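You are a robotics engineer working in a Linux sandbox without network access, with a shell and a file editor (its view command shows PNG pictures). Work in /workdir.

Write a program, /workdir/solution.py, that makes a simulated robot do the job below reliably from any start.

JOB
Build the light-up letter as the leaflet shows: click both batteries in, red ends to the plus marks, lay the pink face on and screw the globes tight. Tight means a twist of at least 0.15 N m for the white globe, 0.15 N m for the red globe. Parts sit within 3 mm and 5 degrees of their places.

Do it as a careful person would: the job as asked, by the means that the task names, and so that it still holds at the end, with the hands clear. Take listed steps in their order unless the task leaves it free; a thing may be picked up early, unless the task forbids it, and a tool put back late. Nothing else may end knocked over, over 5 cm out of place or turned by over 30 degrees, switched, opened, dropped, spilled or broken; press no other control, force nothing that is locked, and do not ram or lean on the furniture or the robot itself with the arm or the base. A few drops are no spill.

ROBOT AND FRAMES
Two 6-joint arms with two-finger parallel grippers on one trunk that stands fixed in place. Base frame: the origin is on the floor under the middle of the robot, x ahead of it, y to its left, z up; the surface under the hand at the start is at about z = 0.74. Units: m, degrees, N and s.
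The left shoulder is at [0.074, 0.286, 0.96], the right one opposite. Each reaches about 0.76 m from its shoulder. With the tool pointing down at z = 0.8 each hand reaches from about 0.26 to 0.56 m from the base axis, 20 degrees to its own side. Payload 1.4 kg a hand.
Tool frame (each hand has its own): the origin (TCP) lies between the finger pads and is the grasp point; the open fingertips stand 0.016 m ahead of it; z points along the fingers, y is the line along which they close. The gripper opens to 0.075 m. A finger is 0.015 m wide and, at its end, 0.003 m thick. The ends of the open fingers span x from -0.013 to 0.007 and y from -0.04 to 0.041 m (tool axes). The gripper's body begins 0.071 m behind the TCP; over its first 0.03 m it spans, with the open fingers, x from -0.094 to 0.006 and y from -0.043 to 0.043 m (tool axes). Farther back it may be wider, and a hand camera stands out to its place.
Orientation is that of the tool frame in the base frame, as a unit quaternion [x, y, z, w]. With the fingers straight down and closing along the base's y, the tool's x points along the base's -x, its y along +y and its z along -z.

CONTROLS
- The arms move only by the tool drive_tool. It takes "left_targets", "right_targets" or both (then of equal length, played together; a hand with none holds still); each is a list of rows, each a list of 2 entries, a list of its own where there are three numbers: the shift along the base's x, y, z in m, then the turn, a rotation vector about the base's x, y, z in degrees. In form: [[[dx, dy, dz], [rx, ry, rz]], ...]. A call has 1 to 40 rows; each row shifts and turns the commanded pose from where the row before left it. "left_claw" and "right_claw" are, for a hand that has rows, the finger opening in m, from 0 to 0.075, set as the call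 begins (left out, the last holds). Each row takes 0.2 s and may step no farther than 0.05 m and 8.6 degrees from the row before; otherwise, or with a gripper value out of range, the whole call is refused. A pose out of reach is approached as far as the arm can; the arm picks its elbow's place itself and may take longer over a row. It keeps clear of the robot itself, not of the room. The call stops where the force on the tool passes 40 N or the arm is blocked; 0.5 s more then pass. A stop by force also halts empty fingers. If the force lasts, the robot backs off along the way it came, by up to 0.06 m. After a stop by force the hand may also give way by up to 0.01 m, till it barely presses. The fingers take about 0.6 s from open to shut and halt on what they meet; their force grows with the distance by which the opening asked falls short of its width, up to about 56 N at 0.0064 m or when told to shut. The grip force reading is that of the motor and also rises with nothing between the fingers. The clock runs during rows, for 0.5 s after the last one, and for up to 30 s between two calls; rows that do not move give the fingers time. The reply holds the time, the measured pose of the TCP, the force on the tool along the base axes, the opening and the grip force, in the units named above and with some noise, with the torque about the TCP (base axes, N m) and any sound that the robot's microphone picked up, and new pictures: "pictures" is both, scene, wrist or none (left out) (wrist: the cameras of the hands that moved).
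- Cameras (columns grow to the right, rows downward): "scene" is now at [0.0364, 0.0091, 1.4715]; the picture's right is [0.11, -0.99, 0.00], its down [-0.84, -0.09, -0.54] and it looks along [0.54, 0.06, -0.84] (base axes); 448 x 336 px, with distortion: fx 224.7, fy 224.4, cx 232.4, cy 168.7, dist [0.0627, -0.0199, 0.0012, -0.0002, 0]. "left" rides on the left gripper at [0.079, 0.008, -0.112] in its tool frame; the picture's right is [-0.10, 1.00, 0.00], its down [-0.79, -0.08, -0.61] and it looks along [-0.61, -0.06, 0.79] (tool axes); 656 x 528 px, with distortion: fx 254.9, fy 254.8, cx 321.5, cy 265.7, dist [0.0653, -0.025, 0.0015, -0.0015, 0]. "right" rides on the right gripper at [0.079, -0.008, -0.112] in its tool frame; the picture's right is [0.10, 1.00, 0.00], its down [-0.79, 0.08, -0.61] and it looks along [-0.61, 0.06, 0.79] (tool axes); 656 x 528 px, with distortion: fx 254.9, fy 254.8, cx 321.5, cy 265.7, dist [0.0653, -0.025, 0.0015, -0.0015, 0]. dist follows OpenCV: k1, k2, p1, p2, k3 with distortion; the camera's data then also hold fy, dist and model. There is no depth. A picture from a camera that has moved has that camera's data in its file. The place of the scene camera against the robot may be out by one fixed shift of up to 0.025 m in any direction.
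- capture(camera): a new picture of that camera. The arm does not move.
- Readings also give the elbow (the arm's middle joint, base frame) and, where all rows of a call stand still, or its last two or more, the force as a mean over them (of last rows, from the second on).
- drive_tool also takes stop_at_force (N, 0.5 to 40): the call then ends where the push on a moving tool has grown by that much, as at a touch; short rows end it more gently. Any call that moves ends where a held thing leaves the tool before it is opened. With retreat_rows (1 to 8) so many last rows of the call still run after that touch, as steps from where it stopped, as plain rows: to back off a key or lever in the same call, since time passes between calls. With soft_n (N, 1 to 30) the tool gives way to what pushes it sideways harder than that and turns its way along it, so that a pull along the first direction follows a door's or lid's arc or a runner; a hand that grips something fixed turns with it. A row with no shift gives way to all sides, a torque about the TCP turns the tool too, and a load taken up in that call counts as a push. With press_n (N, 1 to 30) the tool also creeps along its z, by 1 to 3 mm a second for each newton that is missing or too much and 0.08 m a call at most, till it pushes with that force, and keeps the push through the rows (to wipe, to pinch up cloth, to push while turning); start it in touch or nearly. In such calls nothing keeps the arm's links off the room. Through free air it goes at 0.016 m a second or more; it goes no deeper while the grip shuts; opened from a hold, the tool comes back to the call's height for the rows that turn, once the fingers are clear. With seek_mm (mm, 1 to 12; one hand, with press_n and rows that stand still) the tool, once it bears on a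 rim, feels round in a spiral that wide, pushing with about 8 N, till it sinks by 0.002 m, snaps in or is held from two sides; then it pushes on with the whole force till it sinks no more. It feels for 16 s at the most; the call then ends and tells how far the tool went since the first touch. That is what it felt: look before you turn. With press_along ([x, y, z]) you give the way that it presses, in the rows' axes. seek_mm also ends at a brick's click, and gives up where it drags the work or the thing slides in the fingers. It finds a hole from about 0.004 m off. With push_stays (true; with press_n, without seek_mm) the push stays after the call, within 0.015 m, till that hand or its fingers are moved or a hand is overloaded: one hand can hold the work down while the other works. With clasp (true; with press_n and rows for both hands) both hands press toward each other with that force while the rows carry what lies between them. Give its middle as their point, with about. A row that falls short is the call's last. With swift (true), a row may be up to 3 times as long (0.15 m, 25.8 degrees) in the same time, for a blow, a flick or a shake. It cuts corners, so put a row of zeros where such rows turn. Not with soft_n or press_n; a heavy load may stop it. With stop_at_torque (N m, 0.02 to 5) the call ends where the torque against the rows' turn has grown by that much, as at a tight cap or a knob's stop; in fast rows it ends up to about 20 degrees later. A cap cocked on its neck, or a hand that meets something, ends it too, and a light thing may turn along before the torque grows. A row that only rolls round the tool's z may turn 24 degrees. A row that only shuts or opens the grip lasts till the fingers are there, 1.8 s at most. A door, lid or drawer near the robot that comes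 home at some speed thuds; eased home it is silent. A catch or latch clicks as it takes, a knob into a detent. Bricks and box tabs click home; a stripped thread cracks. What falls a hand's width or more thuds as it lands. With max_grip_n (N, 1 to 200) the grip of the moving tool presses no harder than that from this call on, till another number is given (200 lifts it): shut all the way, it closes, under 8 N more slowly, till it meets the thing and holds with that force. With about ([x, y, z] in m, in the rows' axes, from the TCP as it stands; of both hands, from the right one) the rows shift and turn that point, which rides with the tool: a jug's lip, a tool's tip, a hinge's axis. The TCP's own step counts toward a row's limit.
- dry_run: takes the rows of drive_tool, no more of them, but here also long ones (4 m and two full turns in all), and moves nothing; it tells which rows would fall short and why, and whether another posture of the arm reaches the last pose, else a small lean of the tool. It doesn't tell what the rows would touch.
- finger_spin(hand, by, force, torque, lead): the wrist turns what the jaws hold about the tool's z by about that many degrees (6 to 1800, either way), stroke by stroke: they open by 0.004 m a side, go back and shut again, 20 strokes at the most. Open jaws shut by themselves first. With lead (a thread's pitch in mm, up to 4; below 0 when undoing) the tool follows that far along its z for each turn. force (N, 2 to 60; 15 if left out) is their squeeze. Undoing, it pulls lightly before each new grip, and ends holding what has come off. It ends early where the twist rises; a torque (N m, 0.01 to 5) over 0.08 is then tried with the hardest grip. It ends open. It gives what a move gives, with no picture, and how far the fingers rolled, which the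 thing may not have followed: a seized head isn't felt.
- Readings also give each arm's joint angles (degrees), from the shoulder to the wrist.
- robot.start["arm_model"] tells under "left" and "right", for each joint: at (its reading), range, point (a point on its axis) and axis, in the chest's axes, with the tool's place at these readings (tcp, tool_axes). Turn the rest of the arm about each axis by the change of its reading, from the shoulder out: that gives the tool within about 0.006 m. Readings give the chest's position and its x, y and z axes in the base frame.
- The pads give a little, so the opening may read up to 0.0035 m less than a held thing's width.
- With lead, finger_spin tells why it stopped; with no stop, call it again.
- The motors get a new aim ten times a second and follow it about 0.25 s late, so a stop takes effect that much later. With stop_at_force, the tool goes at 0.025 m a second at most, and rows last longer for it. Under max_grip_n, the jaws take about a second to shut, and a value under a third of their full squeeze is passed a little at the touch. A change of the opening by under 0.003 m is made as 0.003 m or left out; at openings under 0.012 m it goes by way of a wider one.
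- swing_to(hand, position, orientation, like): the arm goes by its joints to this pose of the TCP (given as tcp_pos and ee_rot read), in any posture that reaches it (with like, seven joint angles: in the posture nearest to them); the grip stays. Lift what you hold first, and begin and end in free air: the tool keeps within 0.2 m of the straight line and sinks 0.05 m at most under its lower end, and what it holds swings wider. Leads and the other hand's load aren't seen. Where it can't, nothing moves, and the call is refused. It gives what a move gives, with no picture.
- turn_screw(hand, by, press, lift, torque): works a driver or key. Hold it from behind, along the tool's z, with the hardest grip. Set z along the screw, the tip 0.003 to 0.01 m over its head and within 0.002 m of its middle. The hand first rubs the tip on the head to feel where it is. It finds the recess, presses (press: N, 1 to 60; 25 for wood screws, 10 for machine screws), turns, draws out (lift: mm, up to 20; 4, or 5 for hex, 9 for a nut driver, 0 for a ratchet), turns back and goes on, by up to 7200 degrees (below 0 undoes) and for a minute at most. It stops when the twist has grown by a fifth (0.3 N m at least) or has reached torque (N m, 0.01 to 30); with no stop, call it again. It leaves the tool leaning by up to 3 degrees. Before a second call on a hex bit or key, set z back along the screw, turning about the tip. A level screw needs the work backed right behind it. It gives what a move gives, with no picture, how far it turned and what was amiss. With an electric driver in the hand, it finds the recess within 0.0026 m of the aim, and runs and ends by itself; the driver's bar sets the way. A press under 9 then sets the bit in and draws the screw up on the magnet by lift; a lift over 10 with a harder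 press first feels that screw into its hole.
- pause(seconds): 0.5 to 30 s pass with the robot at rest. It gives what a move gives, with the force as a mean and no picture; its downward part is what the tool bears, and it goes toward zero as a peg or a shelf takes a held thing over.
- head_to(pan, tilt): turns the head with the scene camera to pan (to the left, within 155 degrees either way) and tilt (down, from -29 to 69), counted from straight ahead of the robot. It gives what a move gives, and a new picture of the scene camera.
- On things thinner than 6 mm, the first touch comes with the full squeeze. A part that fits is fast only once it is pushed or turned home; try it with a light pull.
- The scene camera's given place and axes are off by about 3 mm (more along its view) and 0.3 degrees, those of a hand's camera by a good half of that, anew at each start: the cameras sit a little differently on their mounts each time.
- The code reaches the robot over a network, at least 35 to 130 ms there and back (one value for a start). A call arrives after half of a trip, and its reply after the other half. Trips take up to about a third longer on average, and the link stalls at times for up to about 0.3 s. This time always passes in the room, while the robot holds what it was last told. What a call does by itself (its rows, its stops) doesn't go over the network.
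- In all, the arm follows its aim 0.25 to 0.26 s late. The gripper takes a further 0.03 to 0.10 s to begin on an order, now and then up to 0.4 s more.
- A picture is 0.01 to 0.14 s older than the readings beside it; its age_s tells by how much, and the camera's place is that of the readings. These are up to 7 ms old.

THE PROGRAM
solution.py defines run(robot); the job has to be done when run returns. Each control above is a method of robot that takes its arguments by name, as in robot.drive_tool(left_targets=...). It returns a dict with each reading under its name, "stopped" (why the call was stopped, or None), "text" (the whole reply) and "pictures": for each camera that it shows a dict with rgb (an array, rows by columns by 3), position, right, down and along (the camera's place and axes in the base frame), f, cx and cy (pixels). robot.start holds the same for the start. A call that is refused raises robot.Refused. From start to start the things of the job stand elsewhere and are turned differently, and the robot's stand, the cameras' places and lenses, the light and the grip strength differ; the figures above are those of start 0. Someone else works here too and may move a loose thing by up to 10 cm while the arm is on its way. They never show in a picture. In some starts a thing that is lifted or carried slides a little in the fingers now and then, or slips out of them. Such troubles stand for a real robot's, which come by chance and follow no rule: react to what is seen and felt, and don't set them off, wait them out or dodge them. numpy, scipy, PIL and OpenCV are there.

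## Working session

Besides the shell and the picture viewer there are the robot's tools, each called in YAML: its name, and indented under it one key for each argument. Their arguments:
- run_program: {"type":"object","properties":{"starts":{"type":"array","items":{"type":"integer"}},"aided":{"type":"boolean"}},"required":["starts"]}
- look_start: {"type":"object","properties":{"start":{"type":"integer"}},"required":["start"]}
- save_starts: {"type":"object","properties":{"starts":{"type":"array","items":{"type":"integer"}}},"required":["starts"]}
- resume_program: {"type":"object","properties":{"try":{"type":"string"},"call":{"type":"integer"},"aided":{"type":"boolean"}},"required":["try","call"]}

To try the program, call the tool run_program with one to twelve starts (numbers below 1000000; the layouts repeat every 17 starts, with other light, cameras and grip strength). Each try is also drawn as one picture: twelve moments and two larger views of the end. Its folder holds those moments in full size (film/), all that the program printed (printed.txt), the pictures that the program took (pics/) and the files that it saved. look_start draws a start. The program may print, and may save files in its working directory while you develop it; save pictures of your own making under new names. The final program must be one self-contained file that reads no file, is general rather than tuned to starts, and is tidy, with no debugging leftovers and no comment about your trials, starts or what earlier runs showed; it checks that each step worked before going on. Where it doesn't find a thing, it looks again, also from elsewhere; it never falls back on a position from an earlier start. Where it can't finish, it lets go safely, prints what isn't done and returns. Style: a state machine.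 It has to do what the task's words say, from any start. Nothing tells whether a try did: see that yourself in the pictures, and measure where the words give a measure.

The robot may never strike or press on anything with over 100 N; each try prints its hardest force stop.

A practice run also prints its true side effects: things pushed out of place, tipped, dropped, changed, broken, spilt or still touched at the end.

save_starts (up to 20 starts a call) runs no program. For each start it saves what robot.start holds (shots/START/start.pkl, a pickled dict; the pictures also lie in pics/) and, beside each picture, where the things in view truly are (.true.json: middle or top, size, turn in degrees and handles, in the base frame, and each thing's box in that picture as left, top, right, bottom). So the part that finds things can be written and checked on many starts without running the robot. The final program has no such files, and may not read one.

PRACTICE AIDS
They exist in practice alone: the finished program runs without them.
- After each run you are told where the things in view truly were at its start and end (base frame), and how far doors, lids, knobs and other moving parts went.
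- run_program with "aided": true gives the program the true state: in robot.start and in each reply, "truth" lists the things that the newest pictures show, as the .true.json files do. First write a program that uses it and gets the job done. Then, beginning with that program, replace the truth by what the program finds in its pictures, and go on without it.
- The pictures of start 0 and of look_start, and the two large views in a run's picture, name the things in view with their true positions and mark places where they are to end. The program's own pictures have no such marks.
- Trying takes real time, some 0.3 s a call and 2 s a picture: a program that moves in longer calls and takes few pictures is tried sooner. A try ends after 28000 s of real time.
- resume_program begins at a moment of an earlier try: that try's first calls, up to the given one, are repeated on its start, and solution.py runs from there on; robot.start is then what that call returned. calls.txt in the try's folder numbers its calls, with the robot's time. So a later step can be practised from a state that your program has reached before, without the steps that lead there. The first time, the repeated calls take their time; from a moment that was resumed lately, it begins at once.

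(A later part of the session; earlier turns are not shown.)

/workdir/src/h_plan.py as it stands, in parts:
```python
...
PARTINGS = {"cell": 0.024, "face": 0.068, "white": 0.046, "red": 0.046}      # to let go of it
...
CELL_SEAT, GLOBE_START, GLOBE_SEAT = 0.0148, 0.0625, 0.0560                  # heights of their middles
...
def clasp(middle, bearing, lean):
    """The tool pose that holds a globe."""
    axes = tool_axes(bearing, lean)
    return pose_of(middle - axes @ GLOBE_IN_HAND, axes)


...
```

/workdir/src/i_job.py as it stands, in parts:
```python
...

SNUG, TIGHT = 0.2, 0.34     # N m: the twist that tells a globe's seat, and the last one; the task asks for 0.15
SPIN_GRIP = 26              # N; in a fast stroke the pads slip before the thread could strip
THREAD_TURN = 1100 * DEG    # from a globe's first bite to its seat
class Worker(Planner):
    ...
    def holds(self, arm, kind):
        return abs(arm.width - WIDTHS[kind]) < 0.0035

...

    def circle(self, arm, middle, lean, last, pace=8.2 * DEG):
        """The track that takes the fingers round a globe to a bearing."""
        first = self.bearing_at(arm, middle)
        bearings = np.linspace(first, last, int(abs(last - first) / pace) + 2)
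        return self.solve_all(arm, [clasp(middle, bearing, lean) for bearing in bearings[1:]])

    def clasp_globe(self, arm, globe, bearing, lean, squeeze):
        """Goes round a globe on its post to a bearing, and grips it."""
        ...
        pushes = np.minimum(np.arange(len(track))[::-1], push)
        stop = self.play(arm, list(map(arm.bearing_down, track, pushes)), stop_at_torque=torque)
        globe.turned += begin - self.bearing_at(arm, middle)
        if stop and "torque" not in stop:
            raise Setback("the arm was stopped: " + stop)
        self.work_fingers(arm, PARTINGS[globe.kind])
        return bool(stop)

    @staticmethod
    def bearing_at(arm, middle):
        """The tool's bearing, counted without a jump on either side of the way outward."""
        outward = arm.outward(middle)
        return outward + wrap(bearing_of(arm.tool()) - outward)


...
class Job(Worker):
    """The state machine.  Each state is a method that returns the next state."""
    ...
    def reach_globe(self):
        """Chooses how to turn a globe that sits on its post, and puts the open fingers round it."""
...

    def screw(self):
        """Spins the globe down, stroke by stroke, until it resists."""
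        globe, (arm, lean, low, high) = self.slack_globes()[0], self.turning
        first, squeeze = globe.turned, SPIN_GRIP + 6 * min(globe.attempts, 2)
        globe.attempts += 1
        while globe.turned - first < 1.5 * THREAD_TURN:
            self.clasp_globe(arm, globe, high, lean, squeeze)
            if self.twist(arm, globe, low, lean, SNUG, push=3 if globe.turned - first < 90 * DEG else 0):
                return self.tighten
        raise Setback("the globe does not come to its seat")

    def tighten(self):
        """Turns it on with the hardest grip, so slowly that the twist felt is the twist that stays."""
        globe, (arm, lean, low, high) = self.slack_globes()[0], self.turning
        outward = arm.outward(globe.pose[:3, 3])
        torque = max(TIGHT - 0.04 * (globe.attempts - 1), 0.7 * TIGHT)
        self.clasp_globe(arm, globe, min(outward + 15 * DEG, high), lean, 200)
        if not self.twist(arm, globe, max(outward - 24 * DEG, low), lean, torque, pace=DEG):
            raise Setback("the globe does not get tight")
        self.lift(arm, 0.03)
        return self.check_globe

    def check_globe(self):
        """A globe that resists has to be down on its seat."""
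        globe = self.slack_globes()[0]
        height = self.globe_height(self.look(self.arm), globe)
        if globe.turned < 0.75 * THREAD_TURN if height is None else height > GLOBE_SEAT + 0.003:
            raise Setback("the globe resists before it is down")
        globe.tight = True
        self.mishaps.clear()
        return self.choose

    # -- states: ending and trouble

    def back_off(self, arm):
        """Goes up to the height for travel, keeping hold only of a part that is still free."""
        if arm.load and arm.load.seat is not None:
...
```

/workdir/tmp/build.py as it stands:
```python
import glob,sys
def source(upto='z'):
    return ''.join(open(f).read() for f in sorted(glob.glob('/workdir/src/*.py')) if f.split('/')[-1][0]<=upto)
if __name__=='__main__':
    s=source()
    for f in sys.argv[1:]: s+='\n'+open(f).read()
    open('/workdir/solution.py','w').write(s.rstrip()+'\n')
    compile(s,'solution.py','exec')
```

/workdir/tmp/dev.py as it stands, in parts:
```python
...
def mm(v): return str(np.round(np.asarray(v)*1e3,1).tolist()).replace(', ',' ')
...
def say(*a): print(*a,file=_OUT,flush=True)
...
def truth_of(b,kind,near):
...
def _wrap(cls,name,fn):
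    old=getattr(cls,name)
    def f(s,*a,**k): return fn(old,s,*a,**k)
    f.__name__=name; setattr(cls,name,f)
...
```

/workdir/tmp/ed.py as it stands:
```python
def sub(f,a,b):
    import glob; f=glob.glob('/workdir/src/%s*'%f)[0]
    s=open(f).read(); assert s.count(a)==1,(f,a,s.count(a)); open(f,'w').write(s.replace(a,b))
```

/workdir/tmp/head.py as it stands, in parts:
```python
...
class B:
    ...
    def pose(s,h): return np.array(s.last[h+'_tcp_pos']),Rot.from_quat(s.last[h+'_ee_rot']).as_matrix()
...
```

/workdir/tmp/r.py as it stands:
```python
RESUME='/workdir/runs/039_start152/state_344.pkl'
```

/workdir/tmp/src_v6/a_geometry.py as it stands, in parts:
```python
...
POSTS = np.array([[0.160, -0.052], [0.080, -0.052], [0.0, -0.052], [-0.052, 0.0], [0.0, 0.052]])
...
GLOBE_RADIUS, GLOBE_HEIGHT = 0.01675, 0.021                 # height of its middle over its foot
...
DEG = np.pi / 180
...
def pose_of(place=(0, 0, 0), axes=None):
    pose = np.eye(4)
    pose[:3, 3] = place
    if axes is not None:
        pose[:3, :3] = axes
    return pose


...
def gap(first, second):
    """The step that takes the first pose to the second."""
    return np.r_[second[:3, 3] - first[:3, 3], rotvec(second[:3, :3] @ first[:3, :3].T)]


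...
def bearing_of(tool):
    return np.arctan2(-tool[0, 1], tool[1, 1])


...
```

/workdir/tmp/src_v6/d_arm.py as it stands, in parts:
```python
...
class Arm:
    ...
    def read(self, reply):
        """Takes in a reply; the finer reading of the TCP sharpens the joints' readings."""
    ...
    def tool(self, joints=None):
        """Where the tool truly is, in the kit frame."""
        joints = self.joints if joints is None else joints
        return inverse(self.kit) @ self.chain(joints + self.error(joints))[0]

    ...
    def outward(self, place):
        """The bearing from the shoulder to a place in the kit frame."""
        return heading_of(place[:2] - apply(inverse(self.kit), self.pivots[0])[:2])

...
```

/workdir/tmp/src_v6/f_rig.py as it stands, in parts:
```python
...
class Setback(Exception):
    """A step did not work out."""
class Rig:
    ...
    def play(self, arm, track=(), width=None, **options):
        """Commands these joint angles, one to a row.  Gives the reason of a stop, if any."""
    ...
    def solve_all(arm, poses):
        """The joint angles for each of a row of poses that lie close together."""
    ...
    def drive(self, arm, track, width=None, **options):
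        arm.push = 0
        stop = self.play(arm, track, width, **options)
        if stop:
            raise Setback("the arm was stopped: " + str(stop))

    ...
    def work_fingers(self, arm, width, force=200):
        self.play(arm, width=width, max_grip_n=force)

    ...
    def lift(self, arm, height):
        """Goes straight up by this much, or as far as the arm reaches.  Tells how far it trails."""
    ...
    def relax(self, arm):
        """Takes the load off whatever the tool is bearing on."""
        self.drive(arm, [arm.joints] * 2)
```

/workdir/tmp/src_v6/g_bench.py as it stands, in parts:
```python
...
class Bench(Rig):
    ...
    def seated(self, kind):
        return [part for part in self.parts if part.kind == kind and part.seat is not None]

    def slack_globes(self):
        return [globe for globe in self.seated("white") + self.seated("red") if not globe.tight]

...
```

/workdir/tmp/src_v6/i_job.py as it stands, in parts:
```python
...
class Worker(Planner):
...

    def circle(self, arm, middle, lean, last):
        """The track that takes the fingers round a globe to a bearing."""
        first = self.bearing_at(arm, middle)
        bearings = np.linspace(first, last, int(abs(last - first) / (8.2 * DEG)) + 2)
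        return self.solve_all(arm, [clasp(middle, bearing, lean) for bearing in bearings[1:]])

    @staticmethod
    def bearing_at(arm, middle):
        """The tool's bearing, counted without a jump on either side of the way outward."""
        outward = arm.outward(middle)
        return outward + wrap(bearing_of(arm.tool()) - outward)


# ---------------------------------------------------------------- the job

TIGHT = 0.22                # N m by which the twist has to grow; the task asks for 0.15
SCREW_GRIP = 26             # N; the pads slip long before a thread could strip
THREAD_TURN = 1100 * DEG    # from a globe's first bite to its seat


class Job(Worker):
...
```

run_program:
  starts: [152,154,161,164,153,133]
  aided: true

```text
start 152: the program ran to its end; ended at 970 s after 527 calls; force stops 0; side effects: none; picture: runs/042_start152/film.png
truly, at the start (base frame, m): marquee letter face middle [0.396, 0.215, 0.763], turned 0.0 degrees; battery middle [0.312, -0.205, 0.76], turned 0.0 degrees; battery middle [0.312, -0.26, 0.76], turned 0.0 degrees; white globe middle [0.412, -0.205, 0.768], turned -90.0 degrees; red globe middle [0.412, -0.345, 0.768], turned -90.0 degrees; white globe middle [0.412, -0.275, 0.768], turned -90.0 degrees; red globe middle [0.482, -0.24, 0.768], turned -90.0 degrees; white globe middle [0.482, -0.31, 0.768], turned -90.0 degrees; marquee letter shell middle [0.396, -0.04, 0.773], turned 0.0 degrees; marquee letter work board middle [0.397, -0.04, 0.75], turned -90.0 degrees
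truly, at the end (base frame, m): marquee letter face middle [0.396, -0.04, 0.779], turned 1.0 degrees; white globe middle [0.345, -0.093, 0.803], turned -25.0 degrees; red globe middle [0.425, -0.092, 0.803], turned -10.0 degrees; white globe middle [0.505, -0.091, 0.803], turned -26.0 degrees; red globe middle [0.293, -0.042, 0.803], turned -9.0 degrees; white globe middle [0.344, 0.011, 0.803], turned 1.0 degrees; lanyard peg middle [0.38, 0.677, 0.772], turned -90.0 degrees; lanyard peg middle [0.43, 0.677, 0.772], turned -90.0 degrees; drying block middle [0.405, 0.702, 0.748], turned -90.0 degrees; marquee letter shell middle [0.396, -0.04, 0.773], turned 1.0 degrees; marquee letter work board middle [0.397, -0.04, 0.75], turned -90.0 degrees
Done.
calls 527 pictures 62 time 970.3

start 154: the program ran to its end; ended at 1035 s after 579 calls; force stops 0; side effects: none; picture: runs/042_start154/film.png
truly, at the start (base frame, m): marquee letter face middle [0.546, 0.215, 0.763], turned 0.0 degrees; battery middle [0.462, -0.205, 0.76], turned 0.0 degrees; battery middle [0.462, -0.26, 0.76], turned 0.0 degrees; white globe middle [0.562, -0.205, 0.768], turned -90.0 degrees; red globe middle [0.562, -0.345, 0.768], turned -90.0 degrees; white globe middle [0.562, -0.275, 0.768], turned -90.0 degrees; red globe middle [0.632, -0.24, 0.768], turned -90.0 degrees; white globe middle [0.632, -0.31, 0.768], turned -90.0 degrees; marquee letter shell middle [0.546, -0.04, 0.773], turned 0.0 degrees; marquee letter work board middle [0.547, -0.04, 0.75], turned -90.0 degrees
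truly, at the end (base frame, m): marquee letter face middle [0.546, -0.041, 0.779], turned 1.0 degrees; white globe middle [0.494, 0.01, 0.803], turned -22.0 degrees; red globe middle [0.443, -0.042, 0.803], turned -7.0 degrees; white globe middle [0.495, -0.094, 0.803], turned -24.0 degrees; red globe middle [0.575, -0.092, 0.803], turned -33.0 degrees; white globe middle [0.655, -0.091, 0.803], turned -30.0 degrees; marquee letter shell middle [0.546, -0.041, 0.773], turned 1.0 degrees
Done.
calls 579 pictures 63 time 1035.1

start 161: the program ran to its end; ended at 1072 s after 577 calls; force stops 0; side effects: none; picture: runs/042_start161/film.png
truly, at the start (base frame, m): marquee letter face middle [0.496, 0.315, 0.763], turned 0.0 degrees; battery middle [0.412, -0.105, 0.76], turned 0.0 degrees; battery middle [0.412, -0.16, 0.76], turned 0.0 degrees; white globe middle [0.512, -0.105, 0.768], turned -90.0 degrees; red globe middle [0.512, -0.245, 0.768], turned -90.0 degrees; white globe middle [0.512, -0.175, 0.768], turned -90.0 degrees; red globe middle [0.582, -0.14, 0.768], turned -90.0 degrees; white globe middle [0.582, -0.21, 0.768], turned -90.0 degrees; marquee letter shell middle [0.496, 0.06, 0.773], turned 0.0 degrees; marquee letter work board middle [0.497, 0.06, 0.75], turned -90.0 degrees
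truly, at the end (base frame, m): marquee letter face middle [0.496, 0.059, 0.779], turned 1.0 degrees; white globe middle [0.605, 0.009, 0.803], turned -52.0 degrees; red globe middle [0.393, 0.058, 0.803], turned -7.0 degrees; white globe middle [0.445, 0.006, 0.803], turned -23.0 degrees; red globe middle [0.525, 0.008, 0.803], turned -30.0 degrees; white globe middle [0.444, 0.11, 0.803], turned -11.0 degrees; marquee letter work board middle [0.497, 0.06, 0.75], turned -90.0 degrees; marquee letter shell middle [0.496, 0.059, 0.773], turned 1.0 degrees; lanyard peg middle [0.48, 0.777, 0.772], turned -90.0 degrees
Done.
calls 577 pictures 64 time 1071.5

start 164: the program ran to its end; ended at 928 s after 533 calls; force stops 0; side effects: none; picture: runs/042_start164/film.png
truly, at the start (base frame, m): marquee letter face middle [0.346, 0.265, 0.763], turned 0.0 degrees; battery middle [0.262, -0.155, 0.76], turned 0.0 degrees; battery middle [0.262, -0.21, 0.76], turned 0.0 degrees; white globe middle [0.362, -0.155, 0.768], turned -90.0 degrees; red globe middle [0.362, -0.295, 0.768], turned -90.0 degrees; white globe middle [0.362, -0.225, 0.768], turned -90.0 degrees; red globe middle [0.432, -0.19, 0.768], turned -90.0 degrees; white globe middle [0.432, -0.26, 0.768], turned -90.0 degrees; marquee letter shell middle [0.346, 0.01, 0.773], turned 0.0 degrees; marquee letter work board middle [0.347, 0.01, 0.75], turned -90.0 degrees; marquee letter leaflet middle [0.679, 0.08, 0.873], turned -80.0 degrees
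truly, at the end (base frame, m): marquee letter face middle [0.348, 0.01, 0.779], turned 1.0 degrees; white globe middle [0.296, -0.043, 0.803], turned -27.0 degrees; red globe middle [0.244, 0.009, 0.803], turned 3.0 degrees; white globe middle [0.295, 0.061, 0.803], turned -3.0 degrees; red globe middle [0.376, -0.042, 0.803], turned -25.0 degrees; white globe middle [0.456, -0.041, 0.803], turned -21.0 degrees; lanyard peg middle [0.33, 0.727, 0.772], turned -90.0 degrees; drying block middle [0.355, 0.752, 0.748], turned -90.0 degrees; marquee letter shell middle [0.347, 0.01, 0.773], turned 1.0 degrees
Done.
calls 533 pictures 61 time 927.5

start 153: the program ran to its end; ended at 1037 s after 554 calls; force stops 0; side effects: none; picture: runs/042_start153/film.png
truly, at the start (base frame, m): marquee letter face middle [0.496, 0.265, 0.763], turned 0.0 degrees; battery middle [0.412, -0.155, 0.76], turned 0.0 degrees; battery middle [0.412, -0.21, 0.76], turned 0.0 degrees; white globe middle [0.512, -0.155, 0.768], turned -90.0 degrees; red globe middle [0.512, -0.295, 0.768], turned -90.0 degrees; white globe middle [0.512, -0.225, 0.768], turned -90.0 degrees; red globe middle [0.582, -0.19, 0.768], turned -90.0 degrees; white globe middle [0.582, -0.26, 0.768], turned -90.0 degrees; marquee letter shell middle [0.496, 0.01, 0.773], turned 0.0 degrees; marquee letter work board middle [0.497, 0.01, 0.75], turned -90.0 degrees
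truly, at the end (base frame, m): marquee letter face middle [0.496, 0.009, 0.779], turned 1.0 degrees; white globe middle [0.445, -0.044, 0.803], turned -30.0 degrees; red globe middle [0.392, 0.008, 0.803], turned -4.0 degrees; white globe middle [0.605, -0.041, 0.803], turned -43.0 degrees; red globe middle [0.525, -0.042, 0.803], turned -31.0 degrees; white globe middle [0.444, 0.06, 0.803], turned -11.0 degrees; lanyard peg middle [0.48, 0.727, 0.772], turned -90.0 degrees
Done.
calls 554 pictures 63 time 1036.6

start 133: the program ran to its end; ended at 1061 s after 572 calls; force stops 0; side effects: none; picture: runs/042_start133/film.png
truly, at the start (base frame, m): marquee letter face middle [0.496, 0.365, 0.763], turned 0.0 degrees; battery middle [0.412, -0.055, 0.76], turned 0.0 degrees; battery middle [0.412, -0.11, 0.76], turned 0.0 degrees; white globe middle [0.512, -0.055, 0.768], turned -90.0 degrees; red globe middle [0.512, -0.195, 0.768], turned -90.0 degrees; white globe middle [0.512, -0.125, 0.768], turned -90.0 degrees; red globe middle [0.582, -0.09, 0.768], turned -90.0 degrees; white globe middle [0.582, -0.16, 0.768], turned -90.0 degrees; marquee letter shell middle [0.496, 0.11, 0.773], turned 0.0 degrees; marquee letter work board middle [0.497, 0.11, 0.75], turned -90.0 degrees
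truly, at the end (base frame, m): marquee letter face middle [0.495, 0.11, 0.779], turned 1.0 degrees; white globe middle [0.605, 0.059, 0.803], turned -43.0 degrees; red globe middle [0.392, 0.108, 0.803], turned -11.0 degrees; white globe middle [0.445, 0.057, 0.803], turned -25.0 degrees; red globe middle [0.525, 0.058, 0.803], turned -32.0 degrees; white globe middle [0.444, 0.161, 0.803], turned -20.0 degrees; marquee letter work board middle [0.497, 0.11, 0.75], turned -90.0 degrees; marquee letter shell middle [0.496, 0.11, 0.773], turned 1.0 degrees
Done.
calls 572 pictures 70 time 1061.1
```

```bash
cd /workdir; for d in runs/042_*; do echo $d; grep -h -E "MEAS|!!|heard: [^s]" $d/trace.txt | cut -c1-220; done; grep -A8 "== tighten" runs/042_start154/trace.txt | cut -c1-170 | head -24
```

```text
runs/042_start133
MEAS post 0 left lean 38 yaw -81 1:0.13 4:0.26 7:0.18 10:0.22 14:0.19 17:0.29 19:0.12 22:0.16 25:0.10 28:0.15 31:0.03 34:0.14 37:0.18
MEAS post 1 left lean 20 yaw -71 1:0.12 4:0.24 7:0.28 11:0.22 14:0.16 17:0.18 20:0.14 23:0.17 26:0.17 29:0.14 32:0.10 35:0.17 38:0.06
MEAS post 2 left lean 0 yaw -64 0:0.38 3:0.20 7:0.17 10:0.09 13:0.05 17:0.08 20:0.00 23:0.12 26:0.05 29:0.06 32:0.09 35:0.02 38:0.11
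MEAS post 3 left lean 0 yaw -49 0:0.17 3:0.17 6:0.26 9:0.10 12:0.04 16:0.12 19:0.06 22:0.05 25:0.04 28:0.05 31:0.09 34:0.09 37:0.09
MEAS post 4 left lean 0 yaw -58 0:0.18 3:0.26 6:0.15 10:0.13 12:0.09 16:0.11 19:0.04 22:0.05 25:0.10 28:0.08 31:0.12 34:0.05 37:0.06
runs/042_start152
MEAS post 0 right lean 10 yaw -64 0:0.25 3:0.12 7:0.07 10:0.05 13:0.02 16:0.07 19:0.05 22:0.00 25:0.05 28:0.03 31:0.04 34:0.02 37:-0.03
MEAS post 1 right lean 0 yaw -49 0:0.14 3:0.32 7:0.15 10:0.08 13:0.07 16:0.09 20:0.06 23:0.04 25:0.09 28:0.04 32:0.06 35:0.08 38:0.05
MEAS post 2 right lean 0 yaw -64 1:0.20 4:0.27 7:0.21 10:0.06 14:0.10 17:0.09 20:0.03 23:0.12 26:0.06 29:0.05 32:0.05 35:0.04 38:0.06
MEAS post 3 right lean 0 yaw -47 0:0.14 3:0.20 6:0.26 10:0.06 13:0.08 16:0.06 19:0.06 22:0.11 25:0.06 29:0.07 31:0.03 34:0.08 37:0.04
MEAS post 4 right lean 0 yaw -37 0:0.20 3:0.22 6:0.17 9:0.20 13:0.07 16:0.06 19:0.07 22:0.02 25:0.04 28:0.06 31:0.06 34:0.01 37:0.01
runs/042_start153
MEAS post 0 right lean 38 yaw -80 0:0.16 3:0.21 6:0.19 9:0.22 12:0.19 15:0.17 19:0.13 22:0.22 24:0.12 28:0.18 31:0.21 34:0.25 37:0.17
MEAS post 1 right lean 20 yaw -69 1:0.11 3:0.26 6:0.26 10:0.19 13:0.18 17:0.11 19:0.10 22:0.15 26:0.08 28:0.13 31:0.14 34:0.11 37:0.16
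MEAS post 2 right lean 0 yaw -67 0:0.20 2:0.18 6:0.12 9:0.09 12:0.09 15:0.09 18:0.07 22:0.03 25:0.09 28:0.05 30:0.08 33:0.03 37:0.03
MEAS post 3 right lean 0 yaw -43 0:0.25 3:0.23 6:0.17 10:0.11 13:0.03 16:0.09 19:0.07 22:0.07 25:0.07 28:0.06 31:0.02 34:0.03 38:0.10
MEAS post 4 left lean 0 yaw -48 0:0.24 1:0.22 5:0.18 8:0.14 11:0.10 15:0.07 18:0.04 21:0.05 24:0.10 27:0.07 30:0.00 33:0.03 36:0.06
runs/042_start154
MEAS post 0 right lean 38 yaw -67 0:0.23 3:0.31 6:0.15 9:0.12 12:0.21 15:0.16 18:0.20 21:0.16 24:0.13 27:0.13 30:0.17 33:0.15 36:0.12
MEAS post 1 right lean 30 yaw -71 1:0.15 3:0.22 6:0.27 10:0.14 13:0.16 16:0.15 19:0.08 23:0.14 25:0.12 29:0.14 31:0.20 34:0.12 38:0.14
MEAS post 2 right lean 10 yaw -63 1:0.19 4:0.13 7:0.06 11:0.14 14:0.04 17:0.02 20:0.04 23:0.04 26:-0.01 29:0.04 32:-0.00 35:0.01 38:0.03
MEAS post 3 right lean 0 yaw -46 0:0.10 3:0.19 7:0.15 10:0.05 14:0.10 17:0.11 20:0.05 23:0.04 26:0.04 29:0.08 32:0.03 35:0.07 38:0.03
MEAS post 4 left lean 20 yaw -62 2:0.20 4:0.17 8:0.18 11:0.18 14:0.15 17:0.10 21:0.12 24:0.06 27:0.10 29:0.13 33:0.14 36:0.11 39:0.14
runs/042_start161
MEAS post 0 right lean 45 yaw -90 1:0.23 3:0.23 6:0.23 9:0.19 12:0.13 16:0.23 19:0.20 22:0.16 25:0.11 28:0.23 31:0.25 34:0.03 37:0.19
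MEAS post 1 right lean 30 yaw -68 0:0.16 2:0.20 5:0.25 9:0.18 12:0.11 15:0.11 19:0.10 22:0.17 24:0.07 27:0.13 30:0.08 34:0.14 37:0.06
MEAS post 2 right lean 10 yaw -61 0:0.22 3:0.29 7:0.13 10:0.08 13:0.05 17:0.03 20:0.04 22:0.07 25:0.05 28:0.07 32:0.04 34:0.12 37:0.06
MEAS post 3 right lean 10 yaw -46 0:0.18 3:0.28 6:0.11 10:0.10 13:0.01 17:0.02 20:-0.04 23:0.01 26:0.04 29:0.04 32:-0.00 35:0.09 38:0.06
MEAS post 4 left lean 0 yaw -49 1:0.26 2:0.17 6:0.25 9:0.15 13:0.14 16:0.08 19:0.02 22:0.01 25:0.05 28:0.06 31:0.07 34:0.09 37:0.08
runs/042_start164
MEAS post 0 right lean 10 yaw -60 0:0.20 3:0.12 7:0.09 10:0.11 13:-0.01 16:0.02 19:0.02 22:0.01 25:0.08 28:0.05 31:0.03 34:-0.00 37:-0.05
MEAS post 1 right lean 0 yaw -63 0:0.19 2:0.21 6:0.19 9:0.12 12:0.11 16:0.10 19:0.05 22:0.08 25:0.04 28:0.01 31:0.05 34:0.08 37:0.03
MEAS post 2 right lean 0 yaw -64 0:0.19 2:0.23 6:0.19 9:0.10 13:0.09 16:0.10 19:0.07 22:0.07 25:0.00 28:0.06 31:0.05 34:0.02 37:0.07
MEAS post 3 right lean 0 yaw -36 0:0.24 3:0.22 6:0.12 10:0.10 13:0.07 17:0.05 20:0.06 22:0.06 25:0.07 29:0.09 32:0.05 35:0.08 38:0.06
MEAS post 4 right lean 10 yaw -42 1:0.16 4:0.17 7:0.04 10:0.04 14:0.05 17:0.07 20:0.04 23:0.03 26:0.05 29:0.04 32:0.07 35:-0.02 38:-0.00
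== tighten 152 t=291.5 
    work_fingers 154 (1) tcp [158.0 -53.2 60.8] b 34  F [-3.24 -1.    0.49] Mz -0.02 w 32.0 g 56 
   [call 155 t=296.2] stopped in row 6 (right hand): the torque grew by the amount asked; the commanded pose is now the measured one ['stopped in row 6 (right hand): the 
    work_fingers 156 (1) tcp [157.8 -51.5 61.2] b 33  F [-2.82 -0.79  0.12] Mz -0.01 w 46.0 g 0 
    lift 157 (1) tcp [157.9 -51.6 87.7] b 33  F [-0.8 -0.5 -1.7] Mz 0.04 w 46.0 g 0 trail 3.5
== check_globe 157 t=299.1 
   look 158 L 56 0.89 [-0.2 -2.0 -0.2] [-0.1 0.0 -0.3]
   look 158 B 89 0.92 [-1.4 -2.0 -0.6] [0.0 0.1 -0.2]
     fit white  55 0.92 by [0.2 -0.3 -0.5] [0.0 0.0 0.0] at [160.2 -52.3 55.6]  true [160.5 -51.0 56.0] yaw -67.0 tilt 0
--
== tighten 201 t=407.8 
    work_fingers 203 (1) tcp [-0.6 -53.7 58.9] b 41  F [-0.92 -0.76  0.11] Mz 0.0 w 32.1 g 56 
   [call 204 t=415.2] stopped in row 8 (right hand): the torque grew by the amount asked; the commanded pose is now the measured one ['stopped in row 8 (right hand): the 
    work_fingers 205 (1) tcp [-0.5 -52.9 59.1] b 39  F [-0.27  0.08 -0.35] Mz 0.03 w 46.1 g 0 
    lift 206 (1) tcp [-0.5 -52.9 88.4] b 38  F [-3.4 -1.8 -0.6] Mz -0.02 w 46.1 g 0 trail 0.7
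== check_globe 206 t=418.2 
   look 207 L 93 0.97 [-0.7 -0.8 -0.3] [-0.1 0.1 0.2]
     fit white  48 0.80 by [-0.2 0.1 -0.4] [0.0 0.0 0.0] at [-0.2 -51.9 55.6]  true [0.5 -52.0 56.0] yaw -63.0 tilt 0
== choose 207 t=418.9 
--
== tighten 263 t=552.3 
    work_fingers 265 (1) tcp [-2.7 52.8 55.3] b -19  F [ 0.62 -0.75 -0.08] Mz 0.03 w 32.3 g 56 
   [call 266 t=558.0] stopped in row 8 (left hand): the torque grew by the amount asked; the commanded pose is now the measured one ['stopped in row 8 (left hand): the to
    work_fingers 267 (1) tcp [-1.7 54.1 55.1] b -24  F [ 0.46 -0.27  0.17] Mz 0.01 w 46.2 g 0 
```

```bash
cd /workdir; grep -n "== finish" runs/042_start133/trace.txt; cat > tmp/x3.py <<'E'
def main(b):
    for seat,pace in ((2,1.5),(3,8.2),(4,1.5),(0,1.5)):
        globe=[g for g in b.seated('white')+b.seated('red') if g.seat==seat][0]
        for g in b.parts: g.tight=True
        globe.tight=False; globe.attempts=0
        Job.reach_globe(b); arm,lean,low,high=b.turning; middle=globe.pose[:3,3]; o=arm.outward(middle)
        def yaw():
            b.play(arm,pictures='both'); R=b.reply['truth']; T=[t for t in R if 'globe' in t['name']]
            sh=[t['yaw'] for t in R if 'face' in t['name']]
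            t=min(T,key=lambda t:np.linalg.norm((np.array(t['centre'])-truth_of.o-middle)[:2])); return int(t['yaw']-(sh[0] if sh else 0))
        b.clasp_globe(arm,globe,o+30*DEG,lean,200); y0=yaw(); out=[]; b0=b.bearing_at(arm,middle); last=b0
        for c in (np.arange(10,61,10) if pace<5 else (30,60)):
            T=b.solve_all(arm,[clasp(middle,x,lean) for x in np.linspace(last,b0-c*DEG,int((last-b0+c*DEG)/DEG/pace)+2)[1:]]); last=b0-c*DEG
            b.sounds=''; b.play(arm,T); m=arm.moment[2]; h=(b0-b.bearing_at(arm,middle))/DEG; y=yaw()
            out.append('c%d h%.0f g%d %.2f/%.2f %s'%(c,h,y0-y,m,arm.moment[2],b.sounds))
        print('post',seat,arm.side,'lean %.0f grip %.0f'%(lean/DEG,arm.grip),'yaw',y0,' | '.join(out))
        b.relax(arm); b.work_fingers(arm,.046); b.lift(arm,.03)
E
n=$(grep "== finish" runs/042_start133/trace.txt | awk '{print $3}'); echo $n; echo "RESUME='/workdir/runs/042_start133/state_$n.pkl'" > tmp/r.py; python3 tmp/build.py tmp/dev.py tmp/r.py tmp/x3.py; grep "== check_globe" runs/042_start133/trace.txt; ls runs/042_start133 | grep state_3
```

```text
435:== finish 571 t=1057.9 
571
== check_globe 143 t=283.4 
== check_globe 199 t=426.4 
== check_globe 255 t=569.2 
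== check_globe 315 t=714.1 
== check_globe 373 t=860.0 
state_30.pkl
state_310.pkl
state_315.pkl
state_316.pkl
state_319.pkl
state_325.pkl
state_332.pkl
state_337.pkl
state_34.pkl
state_344.pkl
state_35.pkl
state_368.pkl
state_373.pkl
state_374.pkl
state_38.pkl
```

```bash
cd /workdir; echo "RESUME='/workdir/runs/042_start133/state_374.pkl'" > tmp/r.py; python3 tmp/build.py tmp/dev.py tmp/r.py tmp/x3.py
```

```text
(no output)
```

resume_program:
  try: "042_start133"
  call: 374
  aided: true

```text
start 133: the program ran to its end; ended at 988 s after 92 calls; force stops 0; side effects: none; picture: runs/043_start133/film.png
truly, at the start (base frame, m): marquee letter face middle [0.496, 0.365, 0.763], turned 0.0 degrees; battery middle [0.412, -0.055, 0.76], turned 0.0 degrees; battery middle [0.412, -0.11, 0.76], turned 0.0 degrees; white globe middle [0.512, -0.055, 0.768], turned -90.0 degrees; red globe middle [0.512, -0.195, 0.768], turned -90.0 degrees; white globe middle [0.512, -0.125, 0.768], turned -90.0 degrees; red globe middle [0.582, -0.09, 0.768], turned -90.0 degrees; white globe middle [0.582, -0.16, 0.768], turned -90.0 degrees; marquee letter shell middle [0.496, 0.11, 0.773], turned 0.0 degrees; marquee letter work board middle [0.497, 0.11, 0.75], turned -90.0 degrees
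truly, at the end (base frame, m): marquee letter face middle [0.497, 0.111, 0.779], turned -1.0 degrees; white globe middle [0.605, 0.057, 0.803], turned -101.0 degrees; red globe middle [0.394, 0.112, 0.803], turned -71.0 degrees; white globe middle [0.445, 0.06, 0.803], turned -83.0 degrees; red globe middle [0.525, 0.058, 0.803], turned -71.0 degrees; white globe middle [0.447, 0.164, 0.803], turned -82.0 degrees; marquee letter shell middle [0.497, 0.111, 0.773], turned -1.0 degrees; marquee letter work board middle [0.497, 0.111, 0.75], turned -90.0 degrees; marquee letter leaflet middle [0.782, 0.158, 0.873], turned -91.0 degrees
post 2 left lean 0 grip 58 yaw -64 c10 h6 g5 0.44/0.45  | c20 h14 g13 0.89/0.76  | c30 h26 g16 0.52/0.51  | c40 h35 g17 0.76/0.72  | c50 h46 g17 0.62/0.44  | c60 h54 g18 0.76/0.74 
post 3 left lean 0 grip 59 yaw -48 c30 h26 g13 0.52/0.44  | c60 h52 g22 1.10/1.19 
post 4 left lean 0 grip 59 yaw -58 c10 h6 g6 0.45/0.40  | c20 h14 g13 0.71/0.70  | c30 h23 g19 0.98/0.96  | c40 h36 g22 0.40/0.46  | c50 h44 g22 0.68/0.74  | c60 h56 g23 0.52/0.45 
post 0 left lean 38 grip 59 yaw -81 c10 h8 g2 0.34/0.23  | c20 h17 g6 0.45/0.39  | c30 h26 g13 0.76/0.67  | c40 h35 g18 0.84/0.78  | c50 h47 g18 0.41/0.40  | c60 h56 g19 0.65/0.63
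```

```bash
cd /workdir; cat > tmp/e1.py <<'E'
exec(open('/workdir/tmp/ed.py').read())
s=open('/workdir/src/i_job.py').read()
a=s.index('    def screw(self):'); b=s.index('    def check_globe(self):')
s=s[:a]+'''    def screw(self):
        """Spins the globe down clockwise, stroke by stroke, until it resists."""
        globe, (arm, lean, low, high) = self.slack_globes()[0], self.turning
        first, squeeze = globe.turned, SPIN_GRIP + 6 * min(globe.attempts, 2)
        globe.attempts += 1
        while globe.turned - first < 1.5 * THREAD_TURN:
            middle = self.clasp_globe(arm, globe, high, lean, squeeze)
            track = self.circle(arm, middle, lean, low)
            pushes = np.minimum(np.arange(len(track))[::-1], 3 if globe.turned - first < 90 * DEG else 0)
            stop = self.play(arm, map(arm.bearing_down, track, pushes), stop_at_torque=SNUG)
            globe.turned += high - self.bearing_at(arm, middle)
            if stop and "torque" not in stop:
                raise Setback("the arm was stopped: " + stop)
            self.work_fingers(arm, PARTINGS[globe.kind])
            if stop:
                return self.tighten
        raise Setback("the globe does not come to its seat")

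    def tighten(self):
        """Turns it on with the hardest grip, a little at a time, reading the twist that it bears at rest."""
        globe, (arm, lean, low, high) = self.slack_globes()[0], self.turning
        begin, twist = min(arm.outward(globe.pose[:3, 3]) + 18 * DEG, high), 0
        middle = self.clasp_globe(arm, globe, begin, lean, 200)
        for bearing in np.arange(begin, max(begin - 42 * DEG, low), -4 * DEG)[1:]:
            self.drive(arm, self.solve_all(arm, [clasp(middle, bearing, lean)]) * 3)
            twist = max(twist, arm.moment[2])
            if twist > FIRM:
                break
        self.relax(arm)
        self.work_fingers(arm, PARTINGS[globe.kind])
        if twist < TIGHT:
            raise Setback("the globe does not get tight")
        self.lift(arm, 0.03)
        return self.check_globe

'''+s[b:]
a=s.index('    def circle(self'); b=s.index('    @staticmethod\n    def bearing_at')
s=s[:a]+'''    def circle(self, arm, middle, lean, last):
        """The track that takes the fingers round a globe to a bearing."""
        first = self.bearing_at(arm, middle)
        bearings = np.linspace(first, last, int(abs(last - first) / (8.2 * DEG)) + 2)
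        return self.solve_all(arm, [clasp(middle, bearing, lean) for bearing in bearings[1:]])

    def clasp_globe(self, arm, globe, bearing, lean, squeeze):
        """Goes round a globe on its post to a bearing and grips it.  Gives the globe's middle."""
        sunk = min(globe.turned / THREAD_TURN, 1) * (GLOBE_START - GLOBE_SEAT)
        globe.pose = pose_of(np.r_[POSTS[globe.seat], GLOBE_START - sunk])
        self.drive(arm, self.circle(arm, globe.pose[:3, 3], lean, bearing))
        self.work_fingers(arm, 0, squeeze)
        if arm.width < GLOBE_RADIUS:
            self.parts.remove(globe)
            raise Setback("the globe is not on its post")
        if not self.holds(arm, globe.kind) or np.linalg.norm(gap(arm.tool(), globe.pose)[:2]) > 0.008:
            raise Setback("the fingers have lost the globe")
        return globe.pose[:3, 3]

'''+s[b:]
a=s.index('SNUG, TIGHT ='); b=s.index('SPIN_GRIP = 26')
s=s[:a]+'''SNUG = 0.2                  # N m by which the twist grows when a globe meets its seat
TIGHT, FIRM = 0.35, 0.5     # N m, least and aim; as read, so with the joints' friction on top of the task's 0.15
'''+s[b:]
open('/workdir/src/i_job.py','w').write(s)
E
python3 tmp/e1.py; cat >> tmp/dev.py <<'E'
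def _drv(old,s,arm,track,width=None,**o):
    r=old(s,arm,track,width,**o)
    if _sys._getframe(2).f_code.co_name=='tighten': say('    nip',s.robot.n,'b %.1f'%(bearing_of(arm.tool())/DEG),'Mz',arm.moment[2],'tcp',mm(arm.tool()[:3,3]))
    return r
_wrap(Rig,'drive',_drv)
E
python3 tmp/build.py tmp/dev.py tmp/meas.py
```

```text
(no output)
```

run_program:
  starts: [152,154,161,164,153,133]
  aided: true

```text
start 152: the program ran to its end; ended at 983 s after 548 calls; force stops 0; side effects: none; picture: runs/044_start152/film.png
truly, at the start (base frame, m): marquee letter face middle [0.396, 0.215, 0.763], turned 0.0 degrees; battery middle [0.312, -0.205, 0.76], turned 0.0 degrees; battery middle [0.312, -0.26, 0.76], turned 0.0 degrees; white globe middle [0.412, -0.205, 0.768], turned -90.0 degrees; red globe middle [0.412, -0.345, 0.768], turned -90.0 degrees; white globe middle [0.412, -0.275, 0.768], turned -90.0 degrees; red globe middle [0.482, -0.24, 0.768], turned -90.0 degrees; white globe middle [0.482, -0.31, 0.768], turned -90.0 degrees; marquee letter shell middle [0.396, -0.04, 0.773], turned 0.0 degrees; marquee letter work board middle [0.397, -0.04, 0.75], turned -90.0 degrees
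truly, at the end (base frame, m): marquee letter face middle [0.397, -0.04, 0.779], turned 1.0 degrees; white globe middle [0.346, -0.092, 0.803], turned -33.0 degrees; red globe middle [0.293, -0.041, 0.803], turned 1.0 degrees; white globe middle [0.345, 0.012, 0.803], turned -12.0 degrees; red globe middle [0.426, -0.092, 0.803], turned -37.0 degrees; white globe middle [0.506, -0.091, 0.803], turned -30.0 degrees; lanyard peg middle [0.38, 0.677, 0.772], turned -90.0 degrees; lanyard peg middle [0.43, 0.677, 0.772], turned -90.0 degrees; drying block middle [0.405, 0.702, 0.748], turned -90.0 degrees; marquee letter shell middle [0.397, -0.04, 0.773], turned 1.0 degrees; marquee letter work board middle [0.397, -0.04, 0.75], turned -90.0 degrees
Done.
calls 548 pictures 61 time 983.2

start 154: the program ran to its end; ended at 1056 s after 605 calls; force stops 0; side effects: none; picture: runs/044_start154/film.png
truly, at the start (base frame, m): marquee letter face middle [0.546, 0.215, 0.763], turned 0.0 degrees; battery middle [0.462, -0.205, 0.76], turned 0.0 degrees; battery middle [0.462, -0.26, 0.76], turned 0.0 degrees; white globe middle [0.562, -0.205, 0.768], turned -90.0 degrees; red globe middle [0.562, -0.345, 0.768], turned -90.0 degrees; white globe middle [0.562, -0.275, 0.768], turned -90.0 degrees; red globe middle [0.632, -0.24, 0.768], turned -90.0 degrees; white globe middle [0.632, -0.31, 0.768], turned -90.0 degrees; marquee letter shell middle [0.546, -0.04, 0.773], turned 0.0 degrees; marquee letter work board middle [0.547, -0.04, 0.75], turned -90.0 degrees
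truly, at the end (base frame, m): marquee letter face middle [0.547, -0.042, 0.779], turned 1.0 degrees; white globe middle [0.494, 0.01, 0.803], turned -29.0 degrees; red globe middle [0.443, -0.042, 0.803], turned -15.0 degrees; white globe middle [0.496, -0.094, 0.803], turned -31.0 degrees; red globe middle [0.576, -0.092, 0.803], turned -41.0 degrees; white globe middle [0.656, -0.091, 0.803], turned -42.0 degrees; marquee letter shell middle [0.546, -0.041, 0.773], turned 1.0 degrees
Done.
calls 605 pictures 64 time 1056.0

start 161: the program ran to its end; ended at 1106 s after 610 calls; force stops 0; side effects: none; picture: runs/044_start161/film.png
truly, at the start (base frame, m): marquee letter face middle [0.496, 0.315, 0.763], turned 0.0 degrees; battery middle [0.412, -0.105, 0.76], turned 0.0 degrees; battery middle [0.412, -0.16, 0.76], turned 0.0 degrees; white globe middle [0.512, -0.105, 0.768], turned -90.0 degrees; red globe middle [0.512, -0.245, 0.768], turned -90.0 degrees; white globe middle [0.512, -0.175, 0.768], turned -90.0 degrees; red globe middle [0.582, -0.14, 0.768], turned -90.0 degrees; white globe middle [0.582, -0.21, 0.768], turned -90.0 degrees; marquee letter shell middle [0.496, 0.06, 0.773], turned 0.0 degrees; marquee letter work board middle [0.497, 0.06, 0.75], turned -90.0 degrees
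truly, at the end (base frame, m): marquee letter face middle [0.496, 0.059, 0.779], turned 1.0 degrees; white globe middle [0.445, 0.006, 0.803], turned -39.0 degrees; red globe middle [0.393, 0.058, 0.803], turned -13.0 degrees; white globe middle [0.605, 0.009, 0.803], turned -53.0 degrees; red globe middle [0.525, 0.008, 0.803], turned -50.0 degrees; white globe middle [0.444, 0.11, 0.803], turned -18.0 degrees; marquee letter work board middle [0.497, 0.06, 0.75], turned -90.0 degrees; lanyard peg middle [0.48, 0.777, 0.772], turned -90.0 degrees; marquee letter shell middle [0.496, 0.059, 0.773], turned 1.0 degrees
Setback: the arm was stopped: stopped in row 8 (left hand): the held thing left the tool; the commanded pose is now the measured one
Done.
calls 610 pictures 66 time 1105.6

start 164: the program ran to its end; ended at 948 s after 553 calls; force stops 0; side effects: none; picture: runs/044_start164/film.png
truly, at the start (base frame, m): marquee letter face middle [0.346, 0.265, 0.763], turned 0.0 degrees; battery middle [0.262, -0.155, 0.76], turned 0.0 degrees; battery middle [0.262, -0.21, 0.76], turned 0.0 degrees; white globe middle [0.362, -0.155, 0.768], turned -90.0 degrees; red globe middle [0.362, -0.295, 0.768], turned -90.0 degrees; white globe middle [0.362, -0.225, 0.768], turned -90.0 degrees; red globe middle [0.432, -0.19, 0.768], turned -90.0 degrees; white globe middle [0.432, -0.26, 0.768], turned -90.0 degrees; marquee letter shell middle [0.346, 0.01, 0.773], turned 0.0 degrees; marquee letter work board middle [0.347, 0.01, 0.75], turned -90.0 degrees; marquee letter leaflet middle [0.679, 0.08, 0.873], turned -80.0 degrees
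truly, at the end (base frame, m): marquee letter face middle [0.346, 0.009, 0.779], turned 1.0 degrees; white globe middle [0.294, 0.061, 0.803], turned -24.0 degrees; red globe middle [0.375, -0.042, 0.803], turned -14.0 degrees; white globe middle [0.455, -0.041, 0.803], turned -36.0 degrees; red globe middle [0.243, 0.008, 0.803], turned -23.0 degrees; white globe middle [0.295, -0.043, 0.803], turned -12.0 degrees; lanyard peg middle [0.33, 0.727, 0.772], turned -90.0 degrees; drying block middle [0.355, 0.752, 0.748], turned -90.0 degrees; marquee letter shell middle [0.346, 0.009, 0.773], turned 1.0 degrees
Done.
calls 553 pictures 61 time 948.0

start 153: the program ran to its end; ended at 1073 s after 589 calls; force stops 0; side effects: none; picture: runs/044_start153/film.png
truly, at the start (base frame, m): marquee letter face middle [0.496, 0.265, 0.763], turned 0.0 degrees; battery middle [0.412, -0.155, 0.76], turned 0.0 degrees; battery middle [0.412, -0.21, 0.76], turned 0.0 degrees; white globe middle [0.512, -0.155, 0.768], turned -90.0 degrees; red globe middle [0.512, -0.295, 0.768], turned -90.0 degrees; white globe middle [0.512, -0.225, 0.768], turned -90.0 degrees; red globe middle [0.582, -0.19, 0.768], turned -90.0 degrees; white globe middle [0.582, -0.26, 0.768], turned -90.0 degrees; marquee letter shell middle [0.496, 0.01, 0.773], turned 0.0 degrees; marquee letter work board middle [0.497, 0.01, 0.75], turned -90.0 degrees
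truly, at the end (base frame, m): marquee letter face middle [0.495, 0.01, 0.779], turned 1.0 degrees; white globe middle [0.445, -0.044, 0.803], turned -36.0 degrees; red globe middle [0.392, 0.008, 0.803], turned -9.0 degrees; white globe middle [0.443, 0.06, 0.803], turned -23.0 degrees; red globe middle [0.525, -0.042, 0.803], turned -37.0 degrees; white globe middle [0.605, -0.041, 0.803], turned -53.0 degrees; lanyard peg middle [0.48, 0.727, 0.772], turned -90.0 degrees
Done.
calls 589 pictures 66 time 1072.6

start 133: the program ran to its end; ended at 1075 s after 594 calls; force stops 0; side effects: none; picture: runs/044_start133/film.png
truly, at the start (base frame, m): marquee letter face middle [0.496, 0.365, 0.763], turned 0.0 degrees; battery middle [0.412, -0.055, 0.76], turned 0.0 degrees; battery middle [0.412, -0.11, 0.76], turned 0.0 degrees; white globe middle [0.512, -0.055, 0.768], turned -90.0 degrees; red globe middle [0.512, -0.195, 0.768], turned -90.0 degrees; white globe middle [0.512, -0.125, 0.768], turned -90.0 degrees; red globe middle [0.582, -0.09, 0.768], turned -90.0 degrees; white globe middle [0.582, -0.16, 0.768], turned -90.0 degrees; marquee letter shell middle [0.496, 0.11, 0.773], turned 0.0 degrees; marquee letter work board middle [0.497, 0.11, 0.75], turned -90.0 degrees
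truly, at the end (base frame, m): marquee letter face middle [0.495, 0.11, 0.779], turned 1.0 degrees; white globe middle [0.605, 0.059, 0.803], turned -55.0 degrees; red globe middle [0.392, 0.108, 0.803], turned -19.0 degrees; white globe middle [0.445, 0.057, 0.803], turned -34.0 degrees; red globe middle [0.525, 0.058, 0.803], turned -39.0 degrees; white globe middle [0.443, 0.161, 0.803], turned -26.0 degrees; marquee letter work board middle [0.496, 0.11, 0.75], turned -90.0 degrees; marquee letter shell middle [0.495, 0.11, 0.773], turned 1.0 degrees
Done.
calls 594 pictures 70 time 1075.4
```

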